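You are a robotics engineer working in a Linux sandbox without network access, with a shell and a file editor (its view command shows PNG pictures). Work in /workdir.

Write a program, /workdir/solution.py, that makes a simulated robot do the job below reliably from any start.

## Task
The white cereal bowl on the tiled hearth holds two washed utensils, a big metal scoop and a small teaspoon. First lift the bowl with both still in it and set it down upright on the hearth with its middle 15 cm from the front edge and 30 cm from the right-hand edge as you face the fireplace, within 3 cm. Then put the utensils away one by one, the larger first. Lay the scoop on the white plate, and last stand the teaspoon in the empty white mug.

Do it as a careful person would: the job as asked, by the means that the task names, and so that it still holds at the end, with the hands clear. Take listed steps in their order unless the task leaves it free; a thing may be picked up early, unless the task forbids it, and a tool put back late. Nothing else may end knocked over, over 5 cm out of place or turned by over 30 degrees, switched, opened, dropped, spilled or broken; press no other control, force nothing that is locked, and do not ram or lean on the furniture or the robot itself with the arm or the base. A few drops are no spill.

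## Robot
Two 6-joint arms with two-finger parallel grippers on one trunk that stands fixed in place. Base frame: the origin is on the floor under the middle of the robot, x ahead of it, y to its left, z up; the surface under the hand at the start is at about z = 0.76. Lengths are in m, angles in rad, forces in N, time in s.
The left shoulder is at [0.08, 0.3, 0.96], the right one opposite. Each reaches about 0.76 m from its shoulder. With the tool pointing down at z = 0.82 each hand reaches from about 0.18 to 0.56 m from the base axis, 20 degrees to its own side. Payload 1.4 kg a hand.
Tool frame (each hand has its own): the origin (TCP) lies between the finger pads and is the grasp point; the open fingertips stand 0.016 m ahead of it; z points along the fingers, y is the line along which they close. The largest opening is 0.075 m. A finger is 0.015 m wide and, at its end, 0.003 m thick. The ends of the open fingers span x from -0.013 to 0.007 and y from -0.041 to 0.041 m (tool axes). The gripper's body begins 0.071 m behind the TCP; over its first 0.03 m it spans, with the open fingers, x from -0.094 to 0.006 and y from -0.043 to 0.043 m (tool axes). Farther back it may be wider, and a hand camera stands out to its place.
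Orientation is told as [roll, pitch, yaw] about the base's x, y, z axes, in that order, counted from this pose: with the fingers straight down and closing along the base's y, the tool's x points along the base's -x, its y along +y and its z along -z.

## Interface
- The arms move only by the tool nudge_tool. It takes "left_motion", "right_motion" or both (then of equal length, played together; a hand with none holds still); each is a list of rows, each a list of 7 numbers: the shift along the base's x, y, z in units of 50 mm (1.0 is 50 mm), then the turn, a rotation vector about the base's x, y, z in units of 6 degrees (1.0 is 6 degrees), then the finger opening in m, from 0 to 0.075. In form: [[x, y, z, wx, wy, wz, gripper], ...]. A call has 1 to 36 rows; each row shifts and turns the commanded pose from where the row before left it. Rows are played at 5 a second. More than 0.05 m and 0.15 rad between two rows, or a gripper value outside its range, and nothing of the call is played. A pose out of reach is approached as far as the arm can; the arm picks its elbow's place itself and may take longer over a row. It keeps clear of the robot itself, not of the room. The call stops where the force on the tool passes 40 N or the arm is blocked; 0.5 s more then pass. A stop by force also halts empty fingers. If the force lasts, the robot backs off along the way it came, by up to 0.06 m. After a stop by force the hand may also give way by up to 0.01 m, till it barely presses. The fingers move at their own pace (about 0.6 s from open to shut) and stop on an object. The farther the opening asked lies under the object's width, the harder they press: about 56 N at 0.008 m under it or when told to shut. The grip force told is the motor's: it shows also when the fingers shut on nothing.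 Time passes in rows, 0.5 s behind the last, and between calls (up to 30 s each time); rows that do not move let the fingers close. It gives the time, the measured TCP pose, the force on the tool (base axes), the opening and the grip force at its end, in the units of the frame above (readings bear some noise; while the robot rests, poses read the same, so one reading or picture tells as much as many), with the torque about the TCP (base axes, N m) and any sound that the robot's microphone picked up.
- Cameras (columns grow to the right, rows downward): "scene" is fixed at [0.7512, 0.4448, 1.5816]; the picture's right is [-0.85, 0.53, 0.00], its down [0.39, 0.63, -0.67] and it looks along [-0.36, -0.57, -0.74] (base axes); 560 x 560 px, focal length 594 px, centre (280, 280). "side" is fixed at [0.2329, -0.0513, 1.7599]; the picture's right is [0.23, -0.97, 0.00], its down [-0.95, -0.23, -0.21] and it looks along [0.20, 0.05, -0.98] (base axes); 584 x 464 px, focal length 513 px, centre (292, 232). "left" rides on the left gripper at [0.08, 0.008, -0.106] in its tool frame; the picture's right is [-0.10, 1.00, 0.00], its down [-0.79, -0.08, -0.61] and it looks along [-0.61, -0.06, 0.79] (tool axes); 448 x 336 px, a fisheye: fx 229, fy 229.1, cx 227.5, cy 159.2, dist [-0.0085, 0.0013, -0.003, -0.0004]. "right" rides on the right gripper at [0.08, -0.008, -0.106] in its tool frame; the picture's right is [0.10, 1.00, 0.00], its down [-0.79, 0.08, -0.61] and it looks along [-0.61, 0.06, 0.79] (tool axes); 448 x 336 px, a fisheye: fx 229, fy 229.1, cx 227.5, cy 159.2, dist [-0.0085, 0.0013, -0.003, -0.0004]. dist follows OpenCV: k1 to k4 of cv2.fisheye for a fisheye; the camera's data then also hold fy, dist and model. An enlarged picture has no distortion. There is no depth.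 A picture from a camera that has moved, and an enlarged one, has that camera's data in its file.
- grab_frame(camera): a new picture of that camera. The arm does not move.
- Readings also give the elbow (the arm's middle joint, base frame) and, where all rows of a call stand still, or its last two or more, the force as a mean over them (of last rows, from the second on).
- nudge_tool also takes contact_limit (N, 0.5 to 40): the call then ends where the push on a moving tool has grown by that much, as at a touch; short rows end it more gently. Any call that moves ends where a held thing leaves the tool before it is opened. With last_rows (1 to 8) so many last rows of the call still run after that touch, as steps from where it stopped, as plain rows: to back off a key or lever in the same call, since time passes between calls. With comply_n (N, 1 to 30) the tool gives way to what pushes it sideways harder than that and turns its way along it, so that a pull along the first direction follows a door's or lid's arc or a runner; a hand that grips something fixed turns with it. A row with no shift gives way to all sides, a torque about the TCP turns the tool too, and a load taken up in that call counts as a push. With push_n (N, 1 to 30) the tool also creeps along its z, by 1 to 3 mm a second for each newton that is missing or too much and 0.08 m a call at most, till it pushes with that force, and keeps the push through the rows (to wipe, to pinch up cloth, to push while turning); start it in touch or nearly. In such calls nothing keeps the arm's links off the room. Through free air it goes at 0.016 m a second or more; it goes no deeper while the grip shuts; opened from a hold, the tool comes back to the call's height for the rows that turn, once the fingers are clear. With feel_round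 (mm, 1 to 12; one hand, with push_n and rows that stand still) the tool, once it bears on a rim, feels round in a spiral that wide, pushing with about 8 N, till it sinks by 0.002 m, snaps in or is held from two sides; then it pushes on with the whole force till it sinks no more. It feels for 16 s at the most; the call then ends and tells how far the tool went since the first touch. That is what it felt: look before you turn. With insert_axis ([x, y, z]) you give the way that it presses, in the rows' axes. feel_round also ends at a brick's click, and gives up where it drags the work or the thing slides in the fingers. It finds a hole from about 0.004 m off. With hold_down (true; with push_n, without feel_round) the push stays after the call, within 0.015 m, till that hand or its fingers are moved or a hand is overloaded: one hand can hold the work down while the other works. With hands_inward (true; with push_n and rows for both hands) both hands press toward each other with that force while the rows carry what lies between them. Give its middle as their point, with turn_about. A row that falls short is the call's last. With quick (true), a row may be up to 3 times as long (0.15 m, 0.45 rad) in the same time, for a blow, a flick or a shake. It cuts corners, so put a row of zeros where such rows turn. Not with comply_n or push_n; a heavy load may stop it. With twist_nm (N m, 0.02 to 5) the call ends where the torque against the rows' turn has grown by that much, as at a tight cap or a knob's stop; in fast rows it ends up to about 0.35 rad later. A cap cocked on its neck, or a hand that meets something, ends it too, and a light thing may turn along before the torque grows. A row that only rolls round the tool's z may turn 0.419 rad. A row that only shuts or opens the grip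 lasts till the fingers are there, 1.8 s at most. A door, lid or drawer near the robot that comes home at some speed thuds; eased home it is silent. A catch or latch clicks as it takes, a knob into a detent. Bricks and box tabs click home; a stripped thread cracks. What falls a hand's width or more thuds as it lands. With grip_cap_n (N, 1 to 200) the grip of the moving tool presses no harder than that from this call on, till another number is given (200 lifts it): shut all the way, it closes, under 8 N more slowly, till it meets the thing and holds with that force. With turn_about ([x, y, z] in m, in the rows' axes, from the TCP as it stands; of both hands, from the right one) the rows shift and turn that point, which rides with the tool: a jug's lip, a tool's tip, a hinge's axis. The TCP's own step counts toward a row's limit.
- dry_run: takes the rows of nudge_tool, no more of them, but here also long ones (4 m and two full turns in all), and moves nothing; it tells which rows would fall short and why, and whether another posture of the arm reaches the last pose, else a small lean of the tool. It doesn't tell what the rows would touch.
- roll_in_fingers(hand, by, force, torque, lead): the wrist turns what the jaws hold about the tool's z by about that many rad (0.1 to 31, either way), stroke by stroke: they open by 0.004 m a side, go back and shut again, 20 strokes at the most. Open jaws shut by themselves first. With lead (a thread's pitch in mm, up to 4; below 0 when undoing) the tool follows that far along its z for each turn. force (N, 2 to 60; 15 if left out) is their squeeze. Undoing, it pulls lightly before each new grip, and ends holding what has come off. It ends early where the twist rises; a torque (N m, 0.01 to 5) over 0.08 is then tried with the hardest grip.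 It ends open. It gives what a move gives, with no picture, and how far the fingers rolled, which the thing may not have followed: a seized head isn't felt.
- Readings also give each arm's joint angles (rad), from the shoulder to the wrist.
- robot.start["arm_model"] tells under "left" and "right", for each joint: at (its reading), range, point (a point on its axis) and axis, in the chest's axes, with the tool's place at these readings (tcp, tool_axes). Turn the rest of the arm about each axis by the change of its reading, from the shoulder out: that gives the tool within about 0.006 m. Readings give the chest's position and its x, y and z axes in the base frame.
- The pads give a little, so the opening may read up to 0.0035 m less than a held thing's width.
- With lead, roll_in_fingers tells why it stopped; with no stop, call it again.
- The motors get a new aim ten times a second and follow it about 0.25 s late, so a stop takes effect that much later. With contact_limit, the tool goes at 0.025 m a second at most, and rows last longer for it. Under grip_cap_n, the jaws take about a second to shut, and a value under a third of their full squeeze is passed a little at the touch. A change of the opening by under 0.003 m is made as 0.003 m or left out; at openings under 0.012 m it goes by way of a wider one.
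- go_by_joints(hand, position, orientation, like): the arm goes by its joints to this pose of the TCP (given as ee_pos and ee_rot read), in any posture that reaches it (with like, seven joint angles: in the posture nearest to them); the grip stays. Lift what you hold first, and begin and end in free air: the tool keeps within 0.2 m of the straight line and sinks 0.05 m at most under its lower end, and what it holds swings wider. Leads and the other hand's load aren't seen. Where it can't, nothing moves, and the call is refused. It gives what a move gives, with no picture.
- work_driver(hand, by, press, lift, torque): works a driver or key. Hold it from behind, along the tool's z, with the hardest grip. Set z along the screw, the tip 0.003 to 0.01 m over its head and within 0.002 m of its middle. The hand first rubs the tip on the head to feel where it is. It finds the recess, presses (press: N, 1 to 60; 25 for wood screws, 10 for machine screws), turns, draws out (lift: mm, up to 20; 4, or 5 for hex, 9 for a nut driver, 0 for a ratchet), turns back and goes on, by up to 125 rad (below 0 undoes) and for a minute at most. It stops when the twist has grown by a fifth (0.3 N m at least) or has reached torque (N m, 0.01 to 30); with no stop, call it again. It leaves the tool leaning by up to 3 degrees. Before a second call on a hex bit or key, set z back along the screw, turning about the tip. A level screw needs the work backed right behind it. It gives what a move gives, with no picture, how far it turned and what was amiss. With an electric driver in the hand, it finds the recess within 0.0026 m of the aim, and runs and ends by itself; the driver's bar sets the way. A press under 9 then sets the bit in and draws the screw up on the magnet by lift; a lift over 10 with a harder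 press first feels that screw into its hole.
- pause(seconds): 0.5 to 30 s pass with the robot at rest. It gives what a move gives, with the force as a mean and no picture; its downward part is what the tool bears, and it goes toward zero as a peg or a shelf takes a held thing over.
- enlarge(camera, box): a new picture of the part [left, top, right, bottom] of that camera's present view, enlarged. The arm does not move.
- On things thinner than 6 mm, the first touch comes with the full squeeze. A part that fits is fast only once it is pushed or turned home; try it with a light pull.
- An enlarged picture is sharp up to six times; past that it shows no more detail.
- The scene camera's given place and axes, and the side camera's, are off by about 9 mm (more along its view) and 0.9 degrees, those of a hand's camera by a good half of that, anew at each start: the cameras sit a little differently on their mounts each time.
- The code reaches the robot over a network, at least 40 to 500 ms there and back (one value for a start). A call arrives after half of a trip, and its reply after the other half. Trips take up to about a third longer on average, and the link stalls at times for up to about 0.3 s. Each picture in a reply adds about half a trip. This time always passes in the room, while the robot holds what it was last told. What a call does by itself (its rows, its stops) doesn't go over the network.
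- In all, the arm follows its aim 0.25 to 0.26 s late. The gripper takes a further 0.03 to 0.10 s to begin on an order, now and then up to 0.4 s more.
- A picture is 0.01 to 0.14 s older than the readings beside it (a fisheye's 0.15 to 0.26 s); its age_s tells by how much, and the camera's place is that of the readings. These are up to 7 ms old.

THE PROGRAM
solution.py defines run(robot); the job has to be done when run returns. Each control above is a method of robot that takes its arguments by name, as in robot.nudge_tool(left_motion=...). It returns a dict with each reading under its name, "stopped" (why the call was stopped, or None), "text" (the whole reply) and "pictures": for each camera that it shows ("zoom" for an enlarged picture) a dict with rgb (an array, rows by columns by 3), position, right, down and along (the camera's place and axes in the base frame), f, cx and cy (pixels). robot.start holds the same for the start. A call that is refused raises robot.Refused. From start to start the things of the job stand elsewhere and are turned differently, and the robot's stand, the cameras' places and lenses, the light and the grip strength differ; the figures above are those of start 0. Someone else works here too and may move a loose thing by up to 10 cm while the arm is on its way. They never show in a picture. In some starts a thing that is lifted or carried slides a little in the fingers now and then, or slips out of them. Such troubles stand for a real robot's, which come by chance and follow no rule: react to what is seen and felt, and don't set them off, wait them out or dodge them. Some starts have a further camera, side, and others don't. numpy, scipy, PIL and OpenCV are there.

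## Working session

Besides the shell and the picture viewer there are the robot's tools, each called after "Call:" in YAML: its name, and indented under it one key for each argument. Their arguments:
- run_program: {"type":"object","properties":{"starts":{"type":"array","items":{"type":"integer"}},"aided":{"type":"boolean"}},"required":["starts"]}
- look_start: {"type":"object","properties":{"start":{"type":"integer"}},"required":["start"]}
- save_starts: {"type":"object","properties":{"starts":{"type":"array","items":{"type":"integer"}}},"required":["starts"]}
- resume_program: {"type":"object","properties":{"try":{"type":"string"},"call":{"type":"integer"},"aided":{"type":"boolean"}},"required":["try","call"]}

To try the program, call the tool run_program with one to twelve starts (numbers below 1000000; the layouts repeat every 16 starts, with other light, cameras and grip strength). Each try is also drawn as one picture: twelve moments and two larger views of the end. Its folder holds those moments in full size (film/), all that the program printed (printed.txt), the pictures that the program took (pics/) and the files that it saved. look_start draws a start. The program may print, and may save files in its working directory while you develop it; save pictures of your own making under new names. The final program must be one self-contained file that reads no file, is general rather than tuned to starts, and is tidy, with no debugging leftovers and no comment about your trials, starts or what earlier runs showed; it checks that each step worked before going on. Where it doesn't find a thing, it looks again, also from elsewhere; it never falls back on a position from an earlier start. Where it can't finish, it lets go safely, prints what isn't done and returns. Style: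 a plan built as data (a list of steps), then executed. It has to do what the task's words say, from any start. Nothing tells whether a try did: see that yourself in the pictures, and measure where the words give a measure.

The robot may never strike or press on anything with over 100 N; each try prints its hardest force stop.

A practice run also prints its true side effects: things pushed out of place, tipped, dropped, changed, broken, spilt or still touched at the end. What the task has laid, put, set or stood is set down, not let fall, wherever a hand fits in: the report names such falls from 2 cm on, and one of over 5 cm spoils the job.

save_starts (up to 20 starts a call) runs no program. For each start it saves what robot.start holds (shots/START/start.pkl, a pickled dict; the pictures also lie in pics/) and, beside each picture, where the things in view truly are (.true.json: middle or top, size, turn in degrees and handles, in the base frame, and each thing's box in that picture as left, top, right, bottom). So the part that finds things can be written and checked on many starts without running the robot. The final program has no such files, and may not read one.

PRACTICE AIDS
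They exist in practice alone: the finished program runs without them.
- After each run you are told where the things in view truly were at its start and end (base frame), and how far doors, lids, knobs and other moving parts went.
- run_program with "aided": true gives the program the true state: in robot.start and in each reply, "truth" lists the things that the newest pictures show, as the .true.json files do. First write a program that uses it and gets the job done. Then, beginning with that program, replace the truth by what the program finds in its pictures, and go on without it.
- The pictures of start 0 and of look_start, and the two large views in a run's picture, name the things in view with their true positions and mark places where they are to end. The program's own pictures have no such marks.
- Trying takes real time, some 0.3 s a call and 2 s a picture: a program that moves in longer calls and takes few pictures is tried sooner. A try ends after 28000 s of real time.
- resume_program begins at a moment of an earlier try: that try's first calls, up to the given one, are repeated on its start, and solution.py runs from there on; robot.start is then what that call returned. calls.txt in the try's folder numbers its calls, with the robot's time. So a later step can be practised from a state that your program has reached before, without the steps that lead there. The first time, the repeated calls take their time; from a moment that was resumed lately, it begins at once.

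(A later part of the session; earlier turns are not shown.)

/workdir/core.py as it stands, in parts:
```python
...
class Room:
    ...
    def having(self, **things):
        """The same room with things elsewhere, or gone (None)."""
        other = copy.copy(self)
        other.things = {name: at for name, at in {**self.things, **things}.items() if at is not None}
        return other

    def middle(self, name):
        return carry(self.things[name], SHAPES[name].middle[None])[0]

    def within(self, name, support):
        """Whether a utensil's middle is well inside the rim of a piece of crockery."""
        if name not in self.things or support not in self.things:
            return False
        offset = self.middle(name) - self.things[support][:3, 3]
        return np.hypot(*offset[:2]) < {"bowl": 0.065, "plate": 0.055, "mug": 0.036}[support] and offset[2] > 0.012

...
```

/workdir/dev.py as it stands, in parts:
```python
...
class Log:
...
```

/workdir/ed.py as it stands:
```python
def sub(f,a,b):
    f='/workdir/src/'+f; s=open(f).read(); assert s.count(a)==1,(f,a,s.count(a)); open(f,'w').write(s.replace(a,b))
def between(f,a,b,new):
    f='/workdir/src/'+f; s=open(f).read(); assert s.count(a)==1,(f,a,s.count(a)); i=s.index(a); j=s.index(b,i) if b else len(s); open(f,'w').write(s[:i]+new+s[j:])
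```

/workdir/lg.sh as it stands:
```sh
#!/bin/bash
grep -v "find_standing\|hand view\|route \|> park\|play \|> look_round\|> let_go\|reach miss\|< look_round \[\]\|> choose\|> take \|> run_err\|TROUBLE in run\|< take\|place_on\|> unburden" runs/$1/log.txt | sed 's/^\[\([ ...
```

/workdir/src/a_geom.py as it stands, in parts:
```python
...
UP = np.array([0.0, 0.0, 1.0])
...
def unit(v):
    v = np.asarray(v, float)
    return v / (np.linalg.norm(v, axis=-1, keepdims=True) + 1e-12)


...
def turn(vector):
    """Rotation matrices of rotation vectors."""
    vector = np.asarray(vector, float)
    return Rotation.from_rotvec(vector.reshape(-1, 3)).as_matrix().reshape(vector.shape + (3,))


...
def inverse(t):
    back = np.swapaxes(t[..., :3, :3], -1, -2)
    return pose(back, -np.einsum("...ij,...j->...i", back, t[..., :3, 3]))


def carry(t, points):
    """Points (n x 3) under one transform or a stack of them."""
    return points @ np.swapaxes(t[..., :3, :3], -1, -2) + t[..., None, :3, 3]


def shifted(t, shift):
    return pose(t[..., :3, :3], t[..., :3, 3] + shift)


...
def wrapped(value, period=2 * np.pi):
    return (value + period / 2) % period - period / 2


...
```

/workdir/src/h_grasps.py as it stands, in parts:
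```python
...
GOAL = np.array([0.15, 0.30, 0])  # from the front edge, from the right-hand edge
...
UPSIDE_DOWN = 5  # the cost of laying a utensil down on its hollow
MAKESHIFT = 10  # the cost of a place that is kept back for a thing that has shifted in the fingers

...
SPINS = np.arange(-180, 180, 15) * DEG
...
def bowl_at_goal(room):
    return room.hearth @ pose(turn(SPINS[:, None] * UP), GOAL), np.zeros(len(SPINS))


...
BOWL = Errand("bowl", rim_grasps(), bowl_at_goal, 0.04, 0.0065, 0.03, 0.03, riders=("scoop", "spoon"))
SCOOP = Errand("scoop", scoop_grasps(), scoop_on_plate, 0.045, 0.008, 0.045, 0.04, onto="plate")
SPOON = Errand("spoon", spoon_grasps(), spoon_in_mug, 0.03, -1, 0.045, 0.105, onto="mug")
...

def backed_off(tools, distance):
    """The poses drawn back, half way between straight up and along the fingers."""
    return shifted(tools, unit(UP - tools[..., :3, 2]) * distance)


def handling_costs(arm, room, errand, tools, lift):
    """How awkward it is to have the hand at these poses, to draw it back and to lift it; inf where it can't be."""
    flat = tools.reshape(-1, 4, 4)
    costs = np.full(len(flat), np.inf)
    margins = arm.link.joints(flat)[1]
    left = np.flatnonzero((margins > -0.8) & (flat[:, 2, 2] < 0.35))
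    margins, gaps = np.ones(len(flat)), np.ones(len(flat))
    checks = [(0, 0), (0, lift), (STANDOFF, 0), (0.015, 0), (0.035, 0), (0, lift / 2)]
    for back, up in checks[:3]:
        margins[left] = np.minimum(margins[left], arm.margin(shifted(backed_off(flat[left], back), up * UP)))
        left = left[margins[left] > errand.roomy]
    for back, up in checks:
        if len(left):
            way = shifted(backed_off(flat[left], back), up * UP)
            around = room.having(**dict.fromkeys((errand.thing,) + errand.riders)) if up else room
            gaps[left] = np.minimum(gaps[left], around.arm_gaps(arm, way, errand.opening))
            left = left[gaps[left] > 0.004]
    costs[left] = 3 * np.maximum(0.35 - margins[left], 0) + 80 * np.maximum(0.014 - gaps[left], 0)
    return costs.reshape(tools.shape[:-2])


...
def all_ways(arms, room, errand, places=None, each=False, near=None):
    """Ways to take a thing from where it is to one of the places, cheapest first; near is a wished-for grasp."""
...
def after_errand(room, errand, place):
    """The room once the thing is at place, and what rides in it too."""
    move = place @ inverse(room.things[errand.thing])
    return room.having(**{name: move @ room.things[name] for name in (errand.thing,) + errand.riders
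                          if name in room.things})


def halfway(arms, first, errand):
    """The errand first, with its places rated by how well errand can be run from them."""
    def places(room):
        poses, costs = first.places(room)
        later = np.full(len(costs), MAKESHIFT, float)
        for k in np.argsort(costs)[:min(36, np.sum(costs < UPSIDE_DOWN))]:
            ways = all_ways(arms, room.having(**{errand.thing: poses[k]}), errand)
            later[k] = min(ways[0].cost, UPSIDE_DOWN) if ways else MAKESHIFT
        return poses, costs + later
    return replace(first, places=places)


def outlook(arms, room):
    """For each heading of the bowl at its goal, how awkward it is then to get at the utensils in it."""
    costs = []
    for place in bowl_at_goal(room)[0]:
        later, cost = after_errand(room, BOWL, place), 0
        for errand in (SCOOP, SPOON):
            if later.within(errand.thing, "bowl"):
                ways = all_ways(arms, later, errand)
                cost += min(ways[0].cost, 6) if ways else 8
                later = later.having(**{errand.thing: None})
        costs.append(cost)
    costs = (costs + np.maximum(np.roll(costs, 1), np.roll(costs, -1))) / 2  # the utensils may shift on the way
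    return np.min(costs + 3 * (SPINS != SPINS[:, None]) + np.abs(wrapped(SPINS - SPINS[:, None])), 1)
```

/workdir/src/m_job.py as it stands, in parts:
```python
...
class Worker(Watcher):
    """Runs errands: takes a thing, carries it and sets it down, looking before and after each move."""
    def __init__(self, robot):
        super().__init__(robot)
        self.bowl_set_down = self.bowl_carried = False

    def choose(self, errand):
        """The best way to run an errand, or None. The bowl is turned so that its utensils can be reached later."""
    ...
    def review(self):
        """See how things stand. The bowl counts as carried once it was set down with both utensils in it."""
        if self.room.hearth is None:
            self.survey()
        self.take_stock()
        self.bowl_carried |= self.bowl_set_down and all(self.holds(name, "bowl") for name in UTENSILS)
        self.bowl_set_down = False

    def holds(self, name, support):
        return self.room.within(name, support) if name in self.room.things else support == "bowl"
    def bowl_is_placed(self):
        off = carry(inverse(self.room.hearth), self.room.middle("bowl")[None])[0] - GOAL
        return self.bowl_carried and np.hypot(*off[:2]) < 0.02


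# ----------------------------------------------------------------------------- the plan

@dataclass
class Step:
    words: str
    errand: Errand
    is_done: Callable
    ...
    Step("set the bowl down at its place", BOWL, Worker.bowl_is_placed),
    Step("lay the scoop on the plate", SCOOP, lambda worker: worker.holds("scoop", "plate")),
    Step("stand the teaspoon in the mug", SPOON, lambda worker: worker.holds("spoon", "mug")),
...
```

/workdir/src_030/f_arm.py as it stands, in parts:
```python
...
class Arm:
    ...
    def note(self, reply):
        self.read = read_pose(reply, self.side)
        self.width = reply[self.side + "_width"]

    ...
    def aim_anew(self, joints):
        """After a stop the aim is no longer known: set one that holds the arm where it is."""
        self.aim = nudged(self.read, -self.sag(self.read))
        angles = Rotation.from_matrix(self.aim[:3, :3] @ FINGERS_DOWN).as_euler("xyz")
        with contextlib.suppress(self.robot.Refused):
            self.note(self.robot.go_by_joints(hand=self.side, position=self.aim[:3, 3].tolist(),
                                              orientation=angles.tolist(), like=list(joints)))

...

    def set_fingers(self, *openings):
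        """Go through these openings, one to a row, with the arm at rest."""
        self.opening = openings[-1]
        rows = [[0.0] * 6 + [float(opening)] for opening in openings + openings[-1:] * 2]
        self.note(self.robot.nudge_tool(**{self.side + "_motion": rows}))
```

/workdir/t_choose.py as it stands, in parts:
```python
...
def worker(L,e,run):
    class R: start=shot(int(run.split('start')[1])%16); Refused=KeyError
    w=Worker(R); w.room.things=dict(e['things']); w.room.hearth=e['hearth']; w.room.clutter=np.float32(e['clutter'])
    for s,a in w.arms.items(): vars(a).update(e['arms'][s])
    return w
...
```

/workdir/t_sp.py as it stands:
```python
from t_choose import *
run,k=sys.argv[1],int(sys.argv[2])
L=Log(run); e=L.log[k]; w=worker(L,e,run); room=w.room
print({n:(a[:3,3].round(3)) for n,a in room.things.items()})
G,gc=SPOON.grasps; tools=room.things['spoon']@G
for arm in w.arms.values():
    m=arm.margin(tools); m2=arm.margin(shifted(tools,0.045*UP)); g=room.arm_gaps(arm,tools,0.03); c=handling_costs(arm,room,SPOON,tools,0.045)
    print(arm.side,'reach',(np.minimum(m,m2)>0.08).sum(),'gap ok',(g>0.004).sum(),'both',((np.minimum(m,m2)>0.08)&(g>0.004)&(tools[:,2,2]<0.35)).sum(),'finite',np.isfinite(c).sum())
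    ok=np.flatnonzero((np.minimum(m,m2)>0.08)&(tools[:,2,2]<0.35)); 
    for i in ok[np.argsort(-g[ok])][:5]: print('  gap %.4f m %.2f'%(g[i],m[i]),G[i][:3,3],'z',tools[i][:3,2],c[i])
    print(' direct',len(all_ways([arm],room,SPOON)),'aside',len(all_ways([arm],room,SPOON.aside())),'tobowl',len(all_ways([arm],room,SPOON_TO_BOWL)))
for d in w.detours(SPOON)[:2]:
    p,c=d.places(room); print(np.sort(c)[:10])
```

```bash
cd /workdir && cat > /tmp/e.py <<'EOF'
from ed import *
between('h_grasps.py','def backed_off','def handling_costs','''def backed_off(tools, distance):
    """The poses drawn back along the fingers and upward, in the plane between the pads."""
    upward = UP - tools[..., 2:3, 1] * tools[..., :3, 1]
    return shifted(tools, unit(upward - tools[..., :3, 2]) * distance)


''')
between('h_grasps.py','def halfway',None,'''def halfway(arms, first, errand):
    """The errand first, with its best places, either side up, rated by how well errand can be run from them."""
    def places(room):
        poses, costs = first.places(room)
        later, order = np.full(len(costs), MAKESHIFT, float), np.argsort(costs)
        for k in {*order[:36], *order[costs[order] >= UPSIDE_DOWN][:24]}:
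            ways = all_ways(arms, room.having(**{errand.thing: poses[k]}), errand)
            later[k] = min(ways[0].cost, 3) if ways else MAKESHIFT
        return poses, costs + later
    return replace(first, places=places)


def awkwardness(arms, room):
    """How awkward it is to put away the utensils that lie in the bowl."""
    cost = 0
    for errand in (SCOOP, SPOON):
        if room.within(errand.thing, "bowl"):
            ways = all_ways(arms, room, errand)
            cost += min(ways[0].cost, ROUNDABOUT - 2) if ways else ROUNDABOUT
            room = room.having(**{errand.thing: None})
    return cost


def outlook(arms, room):
    """For each heading of the bowl at its goal, how awkward the rest is then, if need be with a further turn."""
    costs = [awkwardness(arms, after_errand(room, BOWL, place)) for place in bowl_at_goal(room)[0]]
    costs = (costs + np.maximum(np.roll(costs, 1), np.roll(costs, -1))) / 2  # the utensils may shift on the way
    return np.min(costs + 3 * (SPINS != SPINS[:, None]) + np.abs(wrapped(SPINS - SPINS[:, None])), 1)
''')
sub('h_grasps.py','MAKESHIFT = 10 ','ROUNDABOUT = 8  # the cost of a utensil that no hand can put away in one go\nMAKESHIFT = 10 ')
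sub('m_job.py','        self.bowl_set_down = self.bowl_carried = False\n','        self.bowl_set_down = self.bowl_carried = False\n        self.bowl_moves = 0\n')
sub('m_job.py','''        self.bowl_set_down = False

''','''        self.bowl_moves += self.bowl_set_down
        self.bowl_set_down = False

''')
sub('m_job.py','''        return self.bowl_carried and np.hypot(*off[:2]) < 0.02
''','''        return self.bowl_carried and np.hypot(*off[:2]) < 0.02

    def bowl_is_handy(self):
        """Whether there is no call to turn the bowl, once placed, before the first utensil is taken out."""
        if self.bowl_moves != 1 or not self.room.within("scoop", "bowl"):
            return True
        now = awkwardness(self.arms.values(), self.room)
        return now < ROUNDABOUT or now < outlook(self.arms.values(), self.room).min() + 3
''')
sub('m_job.py','''    Step("lay the scoop on''','''    Step("turn the bowl so that the hands get at the utensils", BOWL, Worker.bowl_is_handy),
    Step("lay the scoop on''')
between('f_arm.py','    def set_fingers',None,'''    def set_fingers(self, *openings):
        """Go through these openings, one to a row, with the arm at rest."""
        self.opening = openings[-1]
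        rows = [[0.0] * 6 + [float(opening)] for opening in openings + openings[-1:] * 2]
        reply = self.robot.nudge_tool(**{self.side + "_motion": rows})
        self.note(reply)
        if reply["stopped"]:
            self.aim_anew(reply[self.side + "_joint angles"])
            self.note(self.robot.nudge_tool(**{self.side + "_motion": rows[-3:]}))
''')
EOF
PYTHONPATH=/workdir python /tmp/e.py && python build.py dbg.py && OMP_NUM_THREADS=1 python t_sp.py 036_start36 116 | tail -3; cat > t_feas2.py <<'EOF'
from t_choose import *
import glob
for run in sys.argv[1:]:
    L=Log(run)
    for k,e in enumerate(L.log):
        if e['tag']=='choose' and 'spoon' in e['things']:
            w=worker(L,e,run); r=w.room; arms=w.arms.values()
            off=carry(inverse(r.hearth), r.middle("bowl")[None])[0]-GOAL
            if np.hypot(*off[:2])<0.02 and r.within('scoop','bowl'):
                t=time.time(); now=awkwardness(arms,r); print(run,k,'now %.1f'%now,'best %.1f'%outlook(arms,r).min() if now>=5 else '','%.0fs'%(time.time()-t),flush=True); break
EOF
OMP_NUM_THREADS=1 python t_feas2.py $(ls runs | grep "^03[1456]")
```

```text
 direct 0 aside 12 tobowl 12
[0.887 0.941 0.947 1.012 1.029 1.052 1.091 1.093 1.105 1.115]
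[1.823 1.831 1.841 1.857 1.95  1.96  1.978 1.982 1.989 1.995]
031_start13 67 now 2.6  0s
031_start17 68 now 2.9  0s
031_start2 68 now 2.6  0s
031_start5 66 now 1.7  0s
031_start7 66 now 2.8  0s
031_start9 68 now 2.1  0s
034_start16 94 now 1.1  0s
034_start23 68 now 2.1  0s
034_start30 69 now 1.2  0s
034_start31 57 now 3.7  0s
035_start12 72 now 4.1  0s
035_start14 62 now 2.2  0s
035_start23 75 now 2.4  0s
035_start28 88 now 2.6  0s
035_start30 73 now 1.7  0s
035_start31 62 now 3.4  0s
036_start15 68 now 3.3  0s
036_start29 66 now 2.7  0s
036_start36 69 now 10.9 best 2.1 7s
036_start40 75 now 2.2  0s
036_start42 69 now 9.6 best 3.3 5s
036_start44 69 now 1.9  0s
```

Call:
run_program:
  starts: [36,42,51,32,38,43]
  aided: true

```text
start 36: the program ran to its end; ended at 454 s after 167 calls; force stops 0; side effects: none; picture: runs/037_start36/film.png
truly, at the start (base frame, m): cereal bowl middle [0.71, 0.137, 0.794], turned -90.0 degrees; hearth front strip top [0.495, 0.45, 0.76], turned -90.0 degrees; popcorn scoop middle [0.735, 0.133, 0.841], turned -77.0 degrees; side plate middle [0.533, 0.449, 0.77], turned -124.0 degrees; teaspoon middle [0.71, 0.136, 0.824], turned -90.0 degrees; mug middle [0.469, 0.233, 0.807], turned 94.0 degrees; tumbler middle [0.71, -0.25, 0.806], turned -90.0 degrees; salt shaker middle [0.69, -0.003, 0.804], turned -90.0 degrees
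truly, at the end (base frame, m): cereal bowl middle [0.498, -0.202, 0.794], turned 142.0 degrees; hearth front strip top [0.495, 0.45, 0.76], turned -90.0 degrees; popcorn scoop middle [0.516, 0.436, 0.791], turned -134.0 degrees; side plate middle [0.533, 0.449, 0.77], turned -124.0 degrees; teaspoon middle [0.478, 0.231, 0.83], turned -124.0 degrees; mug middle [0.469, 0.233, 0.807], turned 94.0 degrees
truly, parts that move: orange can ring pull turns from 0 (shut) to 100 (open) degrees: -0 at the start, -0 to -0 on the way, -0 at the end; recorder record button slides from 0 (shut) to 2 (open) mm: -0 at the start, -0 to -0 on the way, -0 at the end
All done.

start 42: the program ran to its end; ended at 930 s after 289 calls; force stops 0; side effects: none; picture: runs/037_start42/film.png
truly, at the start (base frame, m): cereal bowl middle [0.687, 0.447, 0.794], turned -45.0 degrees; hearth front strip top [0.103, 0.456, 0.76], turned -45.0 degrees; popcorn scoop middle [0.708, 0.462, 0.841], turned -32.0 degrees; side plate middle [0.461, 0.503, 0.77], turned -45.0 degrees; teaspoon middle [0.688, 0.446, 0.824], turned -45.0 degrees; mug middle [0.45, 0.199, 0.807], turned -143.0 degrees; popcorn bowl middle [0.232, 0.779, 0.825], turned -45.0 degrees; orange can ring pull middle [0.518, 0.704, 0.888], turned to -0.0 degrees (shut 0.0, open 100.0); orange drink can middle [0.515, 0.702, 0.825], turned -63.0 degrees
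truly, at the end (base frame, m): cereal bowl middle [0.562, -0.004, 0.794], turned -49.0 degrees; hearth front strip top [0.103, 0.456, 0.76], turned -45.0 degrees; popcorn scoop middle [0.462, 0.515, 0.792], turned 92.0 degrees; side plate middle [0.461, 0.503, 0.77], turned -45.0 degrees; teaspoon middle [0.439, 0.269, 0.837], turned 147.0 degrees; mug middle [0.421, 0.26, 0.807], turned -144.0 degrees; orange can ring pull middle [0.518, 0.704, 0.888], turned to -0.0 degrees (shut 0.0, open 100.0); orange drink can middle [0.515, 0.702, 0.825], turned -63.0 degrees; recorder record button middle [0.575, 0.776, 0.84], slid to -0.0 (shut 0.0, open 0.002); recorder pause button middle [0.56, 0.791, 0.84], slid to -0.0 (shut 0.0, open 0.002); recorder counter reset button middle [0.568, 0.817, 0.876], slid to -0.0 (shut 0.0, open 0.002); salt shaker middle [0.772, 0.334, 0.804], turned -45.0 degrees
truly, parts that move: orange can ring pull turns from 0 (shut) to 100 (open) degrees: -0 at the start, -0 to -0 on the way, -0 at the end; recorder pause button slides from 0 (shut) to 2 (open) mm: -0 at the start, -0 to -0 on the way, -0 at the end; recorder record button slides from 0 (shut) to 2 (open) mm: -0 at the start, -0 to -0 on the way, -0 at the end; recorder counter reset button slides from 0 (shut) to 2 (open) mm: -0 at the start, -0 to -0 on the way, -0 at the end; cassette slot flap turns from 0 (shut) to 90 (open) degrees: -0 at the start, -0 to -0 on the way, -0 at the end; selector sixth input button slides from 0 (shut) to 3 (open) mm: -0 at the start, -0 to -0 on the way, -0 at the end; tracking knob turns from -90 (shut) to 90 (open) degrees: -0 at the start, -0 to -0 on the way, -0 at the end; selector fifth input button slides from 0 (shut) to 3 (open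) mm: -0 at the start, -0 to -0 on the way, -0 at the end
Trouble: the teaspoon is not to be seen.
Trouble: neither hand can take the teaspoon.
home)
    ~~~~~~~~~~~^^^^^^^^^^^
  File "solution.py", line 1793, in travel
    stop = arm.follow(path, STEADY if "bowl" in arm.load else EASY if arm.load else BRISK)
  File "solution.py", line 824, in follow
    return self.play(rows)
           ~~~~~~~~~^^^^^^
  File "solution.py", line 2325, in _logged_play
    before=self.read; stop=_play(self,aims); r=self.robot.last
                           ~~~~~^^^^^^^^^^^
  File "solution.py", line 798, in play
    reply = self.robot.nudge_tool(**{self.side + "_motion": rows})
  File "solution.py", line 2264, in call
    if s.pics>_MOST_PICS: raise _Cap('picture cap')
                          ^^^^^^^^^^^^^^^^^^^^^^^^^
<run_path>._Cap: picture cap

start 51: the program ran to its end; ended at 547 s after 227 calls; force stops 0; side effects: none; picture: runs/037_start51/film.png
truly, at the start (base frame, m): cereal bowl middle [0.744, 0.362, 0.794], turned -45.0 degrees; hearth front strip top [0.173, 0.385, 0.76], turned -45.0 degrees; popcorn scoop middle [0.765, 0.378, 0.841], turned -31.0 degrees; side plate middle [0.518, 0.419, 0.77], turned -45.0 degrees; teaspoon middle [0.745, 0.361, 0.824], turned -45.0 degrees; mug middle [0.491, 0.135, 0.807], turned -167.0 degrees; orange can ring pull middle [0.589, 0.633, 0.888], turned to -0.0 degrees (shut 0.0, open 100.0); orange drink can middle [0.586, 0.631, 0.825], turned -63.0 degrees; popcorn bowl middle [0.303, 0.709, 0.825], turned -45.0 degrees; salt shaker middle [0.829, 0.249, 0.804], turned -45.0 degrees
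truly, at the end (base frame, m): cereal bowl middle [0.63, -0.072, 0.794], turned -41.0 degrees; hearth front strip top [0.173, 0.385, 0.76], turned -45.0 degrees; popcorn scoop middle [0.528, 0.395, 0.79], turned -75.0 degrees; side plate middle [0.518, 0.419, 0.77], turned -45.0 degrees; teaspoon middle [0.517, 0.161, 0.832], turned -102.0 degrees; mug middle [0.491, 0.135, 0.807], turned -167.0 degrees; popcorn bowl middle [0.303, 0.709, 0.825], turned -45.0 degrees; orange can ring pull middle [0.589, 0.633, 0.888], turned to -0.0 degrees (shut 0.0, open 100.0); orange drink can middle [0.586, 0.631, 0.825], turned -63.0 degrees; recorder rewind button middle [0.544, 0.808, 0.842], slid to -0.0 (shut 0.0, open 0.002); recorder play button middle [0.563, 0.79, 0.842], slid to -0.0 (shut 0.0, open 0.002); recorder fast forward button middle [0.579, 0.773, 0.841], slid to -0.0 (shut 0.0, open 0.002); tracking knob middle [0.502, 0.882, 0.933], turned to -0.0 degrees (shut -90.0, open 90.0); recorder eject button middle [0.547, 0.836, 0.873], slid to -0.0 (shut 0.0, open 0.002); cassette slot flap middle [0.619, 0.795, 0.959], turned to -0.0 degrees (shut 0.0, open 90.0); recorder record button middle [0.646, 0.705, 0.84], slid to -0.0 (shut 0.0, open 0.002)
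truly, parts that move: orange can ring pull turns from 0 (shut) to 100 (open) degrees: -0 at the start, -0 to -0 on the way, -0 at the end; sound switch slides from 0 (shut) to 7 (open) mm: 0 at the start, 0 to 0 on the way, 0 at the end; repeat switch slides from 0 (shut) to 7 (open) mm: 0 at the start, 0 to 0 on the way, 0 at the end; key lock switch slides from 0 (shut) to 7 (open) mm: 0 at the start, 0 to 0 on the way, 0 at the end; cassette slot flap turns from 0 (shut) to 90 (open) degrees: -0 at the start, -0 to -0 on the way, -0 at the end; selector tape button slides from 0 (shut) to 3 (open) mm: -0 at the start, -0 to -0 on the way, -0 at the end; tracking knob turns from -90 (shut) to 90 (open) degrees: -0 at the start, -0 to -0 on the way, -0 at the end; selector fifth input button slides from 0 (shut) to 3 (open) mm: -0 at the start, -0 to -0 on the way, -0 at the end
All done.

start 32: the program ran to its end; ended at 303 s after 131 calls; force stops 0; side effects: none; picture: runs/037_start32/film.png
truly, at the start (base frame, m): cereal bowl middle [0.66, -0.076, 0.794], turned -90.0 degrees; hearth front strip top [0.445, 0.4, 0.76], turned -90.0 degrees; popcorn scoop middle [0.684, -0.079, 0.841], turned -78.0 degrees; side plate middle [0.493, 0.152, 0.77], turned -157.0 degrees; teaspoon middle [0.66, -0.077, 0.824], turned -90.0 degrees; mug middle [0.404, -0.06, 0.807], turned -5.0 degrees; salt shaker middle [0.64, -0.216, 0.804], turned -90.0 degrees; tumbler middle [0.66, -0.3, 0.806], turned -90.0 degrees; popcorn bowl middle [0.765, 0.537, 0.825], turned -90.0 degrees
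truly, at the end (base frame, m): cereal bowl middle [0.449, -0.248, 0.794], turned -24.0 degrees; hearth front strip top [0.445, 0.4, 0.76], turned -90.0 degrees; popcorn scoop middle [0.519, 0.141, 0.788], turned -27.0 degrees; side plate middle [0.493, 0.152, 0.77], turned -157.0 degrees; teaspoon middle [0.382, -0.032, 0.834], turned -90.0 degrees; mug middle [0.404, -0.06, 0.807], turned -5.0 degrees
truly, parts that move: orange can ring pull turns from 0 (shut) to 100 (open) degrees: -0 at the start, -0 to -0 on the way, -0 at the end
All done.

start 38: the program ran to its end; ended at 332 s after 128 calls; force stops 0; side effects: none; picture: runs/037_start38/film.png
truly, at the start (base frame, m): cereal bowl middle [0.71, -0.03, 0.794], turned -90.0 degrees; hearth front strip top [0.495, 0.35, 0.76], turned -90.0 degrees; popcorn scoop middle [0.734, -0.033, 0.841], turned -78.0 degrees; side plate middle [0.556, 0.211, 0.77], turned 151.0 degrees; teaspoon middle [0.71, -0.031, 0.824], turned -90.0 degrees; mug middle [0.451, -0.147, 0.807], turned 177.0 degrees; tumbler middle [0.71, -0.35, 0.806], turned -90.0 degrees; salt shaker middle [0.69, -0.17, 0.804], turned -90.0 degrees
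truly, at the end (base frame, m): cereal bowl middle [0.501, -0.297, 0.794], turned -94.0 degrees; hearth front strip top [0.495, 0.35, 0.76], turned -90.0 degrees; popcorn scoop middle [0.578, 0.191, 0.789], turned -56.0 degrees; side plate middle [0.556, 0.211, 0.77], turned 151.0 degrees; teaspoon middle [0.484, -0.131, 0.831], turned -134.0 degrees; mug middle [0.451, -0.147, 0.807], turned 177.0 degrees
truly, parts that move: orange can ring pull turns from 0 (shut) to 100 (open) degrees: -0 at the start, -0 to -0 on the way, -0 at the end
All done.

start 43: the program ran to its end; ended at 300 s after 130 calls; force stops 0; side effects: none; picture: runs/037_start43/film.png
truly, at the start (base frame, m): cereal bowl middle [0.698, 0.03, 0.794], turned -90.0 degrees; hearth front strip top [0.395, 0.45, 0.76], turned -90.0 degrees; popcorn scoop middle [0.721, 0.027, 0.841], turned -79.0 degrees; side plate middle [0.454, 0.301, 0.77], turned -156.0 degrees; teaspoon middle [0.698, 0.029, 0.824], turned -90.0 degrees; mug middle [0.405, 0.011, 0.807], turned -62.0 degrees; tumbler middle [0.61, -0.25, 0.806], turned -90.0 degrees; salt shaker middle [0.678, -0.11, 0.804], turned -90.0 degrees; popcorn bowl middle [0.715, 0.587, 0.825], turned -90.0 degrees
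truly, at the end (base frame, m): cereal bowl middle [0.399, -0.204, 0.794], turned -166.0 degrees; hearth front strip top [0.395, 0.45, 0.76], turned -90.0 degrees; popcorn scoop middle [0.482, 0.293, 0.788], turned -22.0 degrees; side plate middle [0.454, 0.301, 0.77], turned -156.0 degrees; teaspoon middle [0.413, 0.03, 0.828], turned -171.0 degrees; mug middle [0.405, 0.011, 0.807], turned -62.0 degrees
truly, parts that move: cassette slot flap turns from 0 (shut) to 90 (open) degrees: -0 at the start, -0 to -0 on the way, -0 at the end; orange can ring pull turns from 0 (shut) to 100 (open) degrees: -0 at the start, -0 to -0 on the way, -0 at the end; sound switch slides from 0 (shut) to 7 (open) mm: 0 at the start, 0 to 0 on the way, 0 at the end; repeat switch slides from 0 (shut) to 7 (open) mm: 0 at the start, 0 to 0 on the way, 0 at the end; recorder pause button slides from 0 (shut) to 2 (open) mm: -0 at the start, -0 to -0 on the way, -0 at the end; recorder counter reset button slides from 0 (shut) to 2 (open) mm: -0 at the start, -0 to -0 on the way, -0 at the end; recorder stop button slides from 0 (shut) to 2 (open) mm: -0 at the start, -0 to -0 on the way, -0 at the end; recorder record button slides from 0 (shut) to 2 (open) mm: -0 at the start, -0 to -0 on the way, -0 at the end
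All done.
```

```bash
cd /workdir; ./lg.sh 037_start42 140 | head -175
```

```text
0 > survey
20 #15 lying scoop v[8, 9] sc0.57 seen1.38 ag0.71 2nd0.37 (0.717 0.451 0.840 hd-32 dip1 up0.99) ERR(-1 -1 -2) yaw0 6s
20 #16 hearth (0.654 -0.321 0.760 hd44 dip-0 up1.00) [1.953 1.871] [-0.005 -0.002  0.     0.     0.     0.   ]
20 > take_stock
24 #24 lying scoop v[12, 13] sc0.56 seen1.39 ag0.69 2nd0.35 (0.716 0.451 0.841 hd-32 dip-0 up0.99) ERR(-2 -0 -1) yaw0 
24 #25 lying spoon v[12, 13] sc0.31 seen0.80 ag0.64 2nd0.11 (0.679 0.444 0.821 hd-45 dip-7 up-0.99) ERR(0 -4 -3) yaw1 4s
24 < choose Way(left cost5.60 grasp[-0.062 -0.03   0.056] place(0.551 -0.002 0.760 hd-60 dip-0 up1.00)) 12s
33 fingers 0.0 w0.0112
34 > bring bowl left [0.494 0.037 0.816]
39 #36 held bowl v[18, 19, 17] sc0.22 seen0.50 ag0.74 2nd0.11 (0.681 0.445 0.788 hd-0 dip-3 up1.00) ERR(-2 -4 1) 
45 #43 held bowl v[23, 24, 22] sc0.21 seen0.48 ag0.70 2nd0.11 (0.556 0.005 0.796 hd-61 dip-2 up1.00) ERR(-0 -3 2) 
45 > set_down bowl left [0.491 0.038 0.817]
51 fingers 0.04 w0.0400
53 > take_stock
57 #66 lying scoop v[29, 30] sc0.51 seen1.39 ag0.67 2nd0.32 (0.571 -0.041 0.839 hd-95 dip-2 up0.99) ERR(2 -1 -4) yaw-1 5s
57 #67 lying spoon v[29, 30] sc0.25 seen1.42 ag0.39 2nd0.22 (0.532 -0.023 0.807 hd-112 dip-39 up0.48) ERR(-17 -19 -17) yaw-3 4s
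57 < choose Way(right cost4.35 grasp[-0.057 -0.039  0.056] place(0.551 -0.002 0.760 hd-1 dip-0 up1.00)) 7s
66 fingers 0.0 w0.0109
67 > bring bowl right [ 0.493 -0.04   0.816]
72 #79 held bowl v[35, 36, 34] sc0.20 seen0.52 ag0.66 2nd0.11 (0.553 -0.002 0.787 hd-57 dip-4 up1.00) ERR(-0 -3 1) 
78 #87 held bowl v[40, 41, 39] sc0.29 seen0.69 ag0.69 2nd0.10 (0.552 0.003 0.795 hd-1 dip-1 up1.00) ERR(0 -2 -1) 
78 > set_down bowl right [ 0.489 -0.041  0.819]
83 fingers 0.04 w0.0398
85 > take_stock
89 #108 lying scoop v[46, 47] sc0.59 seen1.35 ag0.75 2nd0.41 (0.587 -0.002 0.839 hd-33 dip1 up0.99) ERR(-2 -0 -2) yaw0 
89 #109 lying spoon v[46, 47] sc0.17 seen0.30 ag0.81 2nd0.07 (0.548 -0.006 0.829 hd-47 dip0 up-0.98) ERR(-2 -4 5) yaw3 4s
89 < choose None 0s
89 < choose None 8s
89 < choose Way(left cost1.95 grasp[-0.04  -0.036  0.012] place(0.450 0.150 0.778 hd30 dip-0 up1.00)) 8s
93 #116 lying scoop v[49, 50, 48] sc0.47 seen1.04 ag0.74 2nd0.23 (0.587 -0.001 0.839 hd-33 dip2 up0.99) ERR(-3 0 -2) yaw1 
99 fingers 0.0 w0.0022
104 #124 lying scoop v[52, 53, 51] sc0.04 seen0.87 ag0.21 2nd0.07 (0.597 -0.027 0.821 hd-51 dip9 up0.97) ERR(14 -16 -65) yaw-17 6s
104 #125 held scoop v[52, 53, 51] sc0.41 seen0.91 ag0.73 2nd0.15 (0.586 -0.005 0.886 hd-32 dip3 up0.94) ERR(-3 0 -2) yaw1 
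104 > bring scoop left [0.433 0.099 0.79 ]
109 #127 held scoop v[55, 56, 54] sc0.40 seen0.91 ag0.72 2nd0.15 (0.585 -0.005 0.886 hd-32 dip3 up0.94) ERR(-3 0 -1) yaw1 
115 #136 held scoop v[60, 61, 59] sc0.55 seen1.43 ag0.68 2nd0.28 (0.454 0.155 0.811 hd31 dip2 up1.00) ERR(-3 -1 -2) yaw1 
115 > set_down scoop left [0.432 0.097 0.791]
120 fingers 0.026 w0.0266
122 > take_stock
126 #157 lying scoop v[66, 67] sc0.53 seen1.51 ag0.73 2nd0.42 (0.453 0.145 0.779 hd29 dip-5 up0.99) ERR(-2 -2 -5) yaw-0 
128 #158 lying spoon v[68, 69] sc0.73 seen1.34 ag0.85 2nd0.45 (0.549 -0.006 0.822 hd-49 dip-4 up0.97) ERR(0 -4 -3) yaw2 4s
128 < choose Way(left cost0.55 grasp[0.045 0.    0.   ] place(0.452 0.550 0.796 hd90 dip-6 up0.99)) 0s
132 #162 lying scoop v[71, 72, 70] sc0.40 seen1.02 ag0.73 2nd0.20 (0.452 0.146 0.782 hd28 dip-4 up0.98) ERR(-3 -1 -1) yaw-1 
137 fingers 0.0 w0.0210
138 > bring scoop left [0.452 0.595 0.801]
143 #169 held scoop v[74, 75, 73] sc0.28 seen0.75 ag0.67 2nd0.11 (0.454 0.143 0.816 hd27 dip-4 up0.98) ERR(-4 -2 -4) yaw-1 
149 #178 held scoop v[79, 80, 78] sc0.36 seen0.65 ag0.84 2nd0.16 (0.453 0.531 0.842 hd89 dip-6 up0.99) ERR(-1 -5 -4) yaw-1 
149 > set_down scoop left [0.449 0.582 0.802]
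154 fingers 0.045 w0.0448
156 > take_stock
160 #200 lying scoop v[85, 86] sc0.53 seen1.24 ag0.75 2nd0.24 (0.450 0.539 0.795 hd92 dip-3 up0.99) ERR(-2 -3 1) yaw1 
162 #201 lying spoon v[87, 88] sc0.73 seen1.33 ag0.85 2nd0.44 (0.549 -0.005 0.822 hd-49 dip-4 up0.97) ERR(0 -4 -3) yaw2 
162 < choose Way(left cost0.59 grasp[-0.045  0.     0.003] place(0.424 0.272 0.839 hd-105 dip90 up0.00)) 0s
166 #206 lying spoon v[90, 91, 89] sc0.43 seen0.76 ag0.81 2nd0.19 (0.548 -0.005 0.823 hd-49 dip-4 up0.97) ERR(-1 -3 -2) yaw1 
173 fingers 0.0 w0.0017
177 #214 lying spoon v[93, 94, 92] sc0.13 seen0.65 ag0.37 2nd0.02 (0.526 0.022 0.810 hd-74 dip32 up0.84) ERR(-21 28 -54) yaw-16 5s
177 #215 held spoon v[93, 94, 92] sc0.10 seen0.33 ag0.71 2nd0.04 (0.544 -0.011 0.862 hd-54 dip-8 up0.49) ERR(-3 -5 -2) yaw4 
177 > bring spoon left [0.424 0.269 0.884]
182 #217 held spoon v[96, 97, 95] sc0.09 seen0.36 ag0.70 2nd0.04 (0.543 -0.011 0.862 hd-55 dip-8 up-0.07) ERR(-3 -5 -1) yaw4 
188 #226 held spoon v[101, 102, 100] sc0.15 seen0.47 ag0.71 2nd0.06 (0.426 0.270 0.942 hd-57 dip88 up0.02) ERR(-3 -1 -2) yaw172 
188 > peer [0.426 0.27  0.942] 0
188 #235 held spoon v[101, 102, 100] sc0.16 seen0.46 ag0.71 2nd0.06 (0.426 0.270 0.940 hd-56 dip87 up0.04) ERR(-3 -1 -4) yaw172 
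188 > peer [0.426 0.27  0.94 ] 1
188 #244 held spoon v[101, 102, 100] sc0.17 seen0.48 ag0.66 2nd0.05 (0.425 0.271 0.938 hd-42 dip87 up0.04) ERR(-4 0 -6) yaw-173 
188 > peer [0.425 0.271 0.938] 2
188 #253 held spoon v[101, 102, 100] sc0.17 seen0.48 ag0.67 2nd0.06 (0.425 0.271 0.938 hd-38 dip87 up0.04) ERR(-4 0 -6) yaw-170 
188 > set_down spoon left [0.427 0.268 0.889]
194 fingers 0.03 w0.0302
196 > take_stock
200 #277 lying scoop v[107, 108] sc0.55 seen1.26 ag0.76 2nd0.26 (0.450 0.538 0.794 hd92 dip-3 up1.00) ERR(-2 -4 0) yaw0 
202 #278 lying spoon v[109, 110] sc-0.04 seen0.61 ag0.24 2nd0.00 (0.391 0.292 0.775 hd-106 dip-6 up-0.80) ERR(-37 19 -62) yaw108 4s
202 #279 in_mug spoon v[109, 110] sc0.14 seen0.73 ag0.36 2nd0.09 (0.413 0.274 0.823 hd-18 dip52 up0.54) ERR(-15 1 -14) yaw-165 
202 > search spoon []
202 > peer [0.425 0.271 0.839] 0
207 #282 lying spoon v[111, 112, 113] sc-0.14 seen0.94 ag0.22 2nd0.04 (0.415 0.247 0.778 hd11 dip13 up0.80) ERR(-13 -26 -59) yaw-135 7s
207 #283 in_mug spoon v[111, 112, 113] sc0.15 seen1.19 ag0.37 2nd0.13 (0.433 0.264 0.836 hd119 dip79 up0.17) ERR(5 -9 -1) yaw-27 
209 #284 lying spoon v[111, 114, 115] sc0.20 seen0.48 ag0.60 2nd0.06 (0.417 0.482 0.774 hd-93 dip-0 up-1.00) ERR(-11 209 -63) yaw121 25s
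209 #285 in_mug spoon v[111, 114, 115] sc0.20 seen0.98 ag0.39 2nd0.10 (0.427 0.273 0.839 hd76 dip84 up0.10) ERR(-1 -0 2) yaw-71 
209 > peer [0.417 0.482 0.774]
214 #288 lying spoon v[116, 117, 118] sc0.13 seen0.67 ag0.36 2nd0.03 (0.421 0.520 0.770 hd91 dip-1 up-0.88) ERR(-7 247 -67) yaw-56 5s
214 > peer [0.548 0.001 0.76 ] 1
219 #291 lying spoon v[119, 120, 121] sc0.14 seen0.97 ag0.32 2nd0.10 (0.521 0.005 0.812 hd-47 dip38 up0.69) ERR(93 -268 -25) yaw167 8s
221 #292 lying spoon v[119, 122, 123] sc0.27 seen1.97 ag0.39 2nd0.20 (0.575 -0.070 0.823 hd-156 dip-6 up0.90) ERR(146 -343 -14) yaw57 24s
221 > peer [ 0.575 -0.07   0.823]
226 #295 lying spoon v[124, 125, 126] sc0.07 seen2.13 ag0.29 2nd0.18 (0.603 -0.045 0.825 hd-125 dip1 up0.79) ERR(175 -318 -12) yaw89 5s
226 > peer [0.424 0.272 0.76 ] 2
231 #298 lying spoon v[127, 128, 129] sc-0.10 seen0.71 ag0.33 2nd0.08 (0.412 0.276 0.775 hd-136 dip-19 up0.83) ERR(-17 3 -62) yaw77 7s
231 #299 in_mug spoon v[127, 128, 129] sc0.20 seen1.09 ag0.38 2nd0.12 (0.430 0.265 0.836 hd-94 dip79 up-0.19) ERR(2 -8 -1) yaw119 
231 > peer [0.452 0.505 0.76 ] 3
236 #302 lying spoon v[130, 131, 132] sc0.19 seen0.74 ag0.44 2nd0.05 (0.418 0.488 0.784 hd-84 dip-3 up-0.80) ERR(-10 215 -53) yaw129 8s
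238 #303 lying spoon v[130, 133, 134] sc0.24 seen0.73 ag0.50 2nd0.05 (0.418 0.488 0.780 hd-85 dip-5 up-0.80) ERR(-10 215 -57) yaw128 25s
238 #304 in_mug spoon v[130, 133, 134] sc0.23 seen0.70 ag0.50 2nd0.11 (0.428 0.273 0.841 hd-168 dip86 up-0.06) ERR(-1 -0 4) yaw46 
238 > peer [0.419 0.488 0.78 ]
243 #307 lying spoon v[135, 136, 137] sc0.15 seen0.66 ag0.40 2nd0.07 (0.416 0.485 0.773 hd-94 dip-1 up-0.93) ERR(-12 212 -64) yaw120 6s
243 ! TROUBLE in search the teaspoon is not to be seen
243 ! TROUBLE in take_stock the teaspoon is not to be seen
243 > take_stock
247 #316 lying scoop v[140, 141] sc0.56 seen1.25 ag0.77 2nd0.25 (0.450 0.538 0.794 hd92 dip-3 up1.00) ERR(-2 -4 -0) yaw1 
249 #317 lying spoon v[142, 143] sc-0.04 seen0.66 ag0.29 2nd0.01 (0.383 0.282 0.779 hd-107 dip-12 up-0.79) ERR(-46 9 -58) yaw106 5s
249 #318 in_mug spoon v[142, 143] sc0.14 seen0.73 ag0.37 2nd0.10 (0.416 0.276 0.823 hd-23 dip54 up0.52) ERR(-12 3 -14) yaw-170 
249 > search spoon []
249 > peer [0.425 0.271 0.839] 0
254 #321 lying spoon v[144, 145, 146] sc-0.13 seen1.15 ag0.25 2nd0.11 (0.383 0.235 0.772 hd20 dip-10 up-0.80) ERR(-46 -38 -65) yaw-126 7s
254 #322 in_mug spoon v[144, 145, 146] sc0.12 seen0.78 ag0.33 2nd0.08 (0.420 0.289 0.840 hd-76 dip74 up-0.01) ERR(-8 15 3) yaw137 
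256 #323 lying spoon v[144, 147, 148] sc0.21 seen0.58 ag0.54 2nd0.04 (0.411 0.481 0.776 hd-96 dip-8 up0.79) ERR(-17 208 -61) yaw117 26s
256 #324 in_mug spoon v[144, 147, 148] sc0.32 seen0.96 ag0.54 2nd0.17 (0.424 0.272 0.838 hd69 dip88 up-0.00) ERR(-4 -2 1) yaw-77 
256 > peer [0.424 0.272 0.838]
261 #327 lying spoon v[149, 150, 151] sc-0.16 seen1.02 ag0.20 2nd0.07 (0.427 0.293 0.770 hd-129 dip-11 up-0.87) ERR(-1 19 -67) yaw85 6s
261 #328 in_mug spoon v[149, 150, 151] sc0.15 seen1.11 ag0.35 2nd0.12 (0.425 0.262 0.834 hd57 dip76 up0.09) ERR(-3 -11 -3) yaw-90 
261 > peer [0.548 0.001 0.76 ] 1
266 #331 lying spoon v[152, 153, 154] sc0.10 seen1.39 ag0.28 2nd0.10 (0.490 0.038 0.831 hd-158 dip-38 up-0.63) ERR(62 -236 -6) yaw55 8s
268 #332 lying spoon v[152, 155, 156] sc0.26 seen1.95 ag0.40 2nd0.20 (0.575 -0.070 0.823 hd-156 dip-5 up0.89) ERR(147 -343 -14) yaw57 26s
268 > peer [ 0.575 -0.07   0.823]
273 #335 lying spoon v[157, 158, 159] sc0.13 seen2.18 ag0.34 2nd0.25 (0.593 -0.057 0.825 hd-134 dip4 up0.79) ERR(165 -330 -12) yaw80 6s
273 > peer [0.424 0.272 0.76 ] 2
278 #338 lying spoon v[160, 161, 162] sc-0.10 seen0.68 ag0.33 2nd0.07 (0.412 0.276 0.775 hd-136 dip-19 up0.84) ERR(-17 3 -62) yaw77 7s
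278 #339 in_mug spoon v[160, 161, 162] sc0.31 seen1.09 ag0.51 2nd0.14 (0.428 0.273 0.834 hd-106 dip84 up0.05) ERR(-0 0 -3) yaw107 
278 > peer [0.452 0.505 0.76 ] 3
283 #342 lying spoon v[163, 164, 165] sc0.22 seen0.79 ag0.68 2nd0.06 (0.419 0.494 0.777 hd-91 dip-8 up-0.50) ERR(-9 221 -60) yaw123 7s
283 < choose None 0s
283 < choose None 4s
283 < choose None 4s
283 > take_stock
287 #354 lying scoop v[168, 169] sc0.55 seen1.22 ag0.77 2nd0.23 (0.450 0.538 0.794 hd92 dip-3 up1.00) ERR(-2 -4 -0) yaw0 
287 #355 lying spoon v[168, 169] sc0.21 seen0.66 ag0.73 2nd0.07 (0.415 0.485 0.792 hd-94 dip-19 up-0.46) ERR(-13 212 -45) yaw119 4s
287 > search spoon []
287 > peer [0.419 0.494 0.777] 0
289 Traceback (most recent call last):
  File "solution.py", line 2376, in run
    try: _run(_T)
         ~~~~^^^^
  File "solution.py", line 2239, in run
    worker.review()
    ~~~~~~~~~~~~~^^
  File "solution.py", line 2191, in review
    self.take_stock()
    ~~~~~~~~~~~~~~~^^
  File "solution.py", line 2354, in f
    try: r=fn(self,*a)
           ~~^^^^^^^^^
  File "solution.py", line 1950, in take_stock
    self.search(name, overview)
    ~~~~~~~~~~~^^^^^^^^^^^^^^^^
  File "solution.py", line 2354, in f
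    try: r=fn(self,*a)
           ~~^^^^^^^^^
  File "solution.py", line 1921, in search
    views = self.peer(spot, turns)
  File "solution.py", line 2354, in f
    try: r=fn(self,*a)
           ~~^^^^^^^^^
  File "solution.py", line 1831, in peer
    self.park(arm)
    ~~~~~~~~~^^^^^
  File "solution.py", line 2354, in f
    try: r=fn(self,*a)
           ~~^^^^^^^^^
  File "solution.py", line 1803, in park
    self.travel(arm, home)
    ~~~~~~~~~~~^^^^^^^^^^^
  File "solution.py", line 1793, in travel
    stop = arm.follow(path, STEADY if "bowl" in arm.load else EASY if arm.load else BRISK)
  File "solution.py", line 824, in follow
    return self.play(rows)
           ~~~~~~~~~^^^^^^
  File "solution.py", line 2325, in _logged_play
    before=self.read; stop=_play(self,aims); r=self.robot.last
                           ~~~~~^^^^^^^^^^^
  File "solution.py", line 798, in play
    reply = self.robot.nudge_tool(**{self.side + "_motion": rows})
  File "solution.py", line 2264, in call
    if s.pics>_MOST_PICS: raise _Cap('picture cap')
                          ^^^^^^^^^^^^^^^^^^^^^^^^^
<run_path>._Cap: picture cap
```

```bash
cd /workdir && python show.py 037_start42 279 283 324 339 342
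```

```text
(no output)
```

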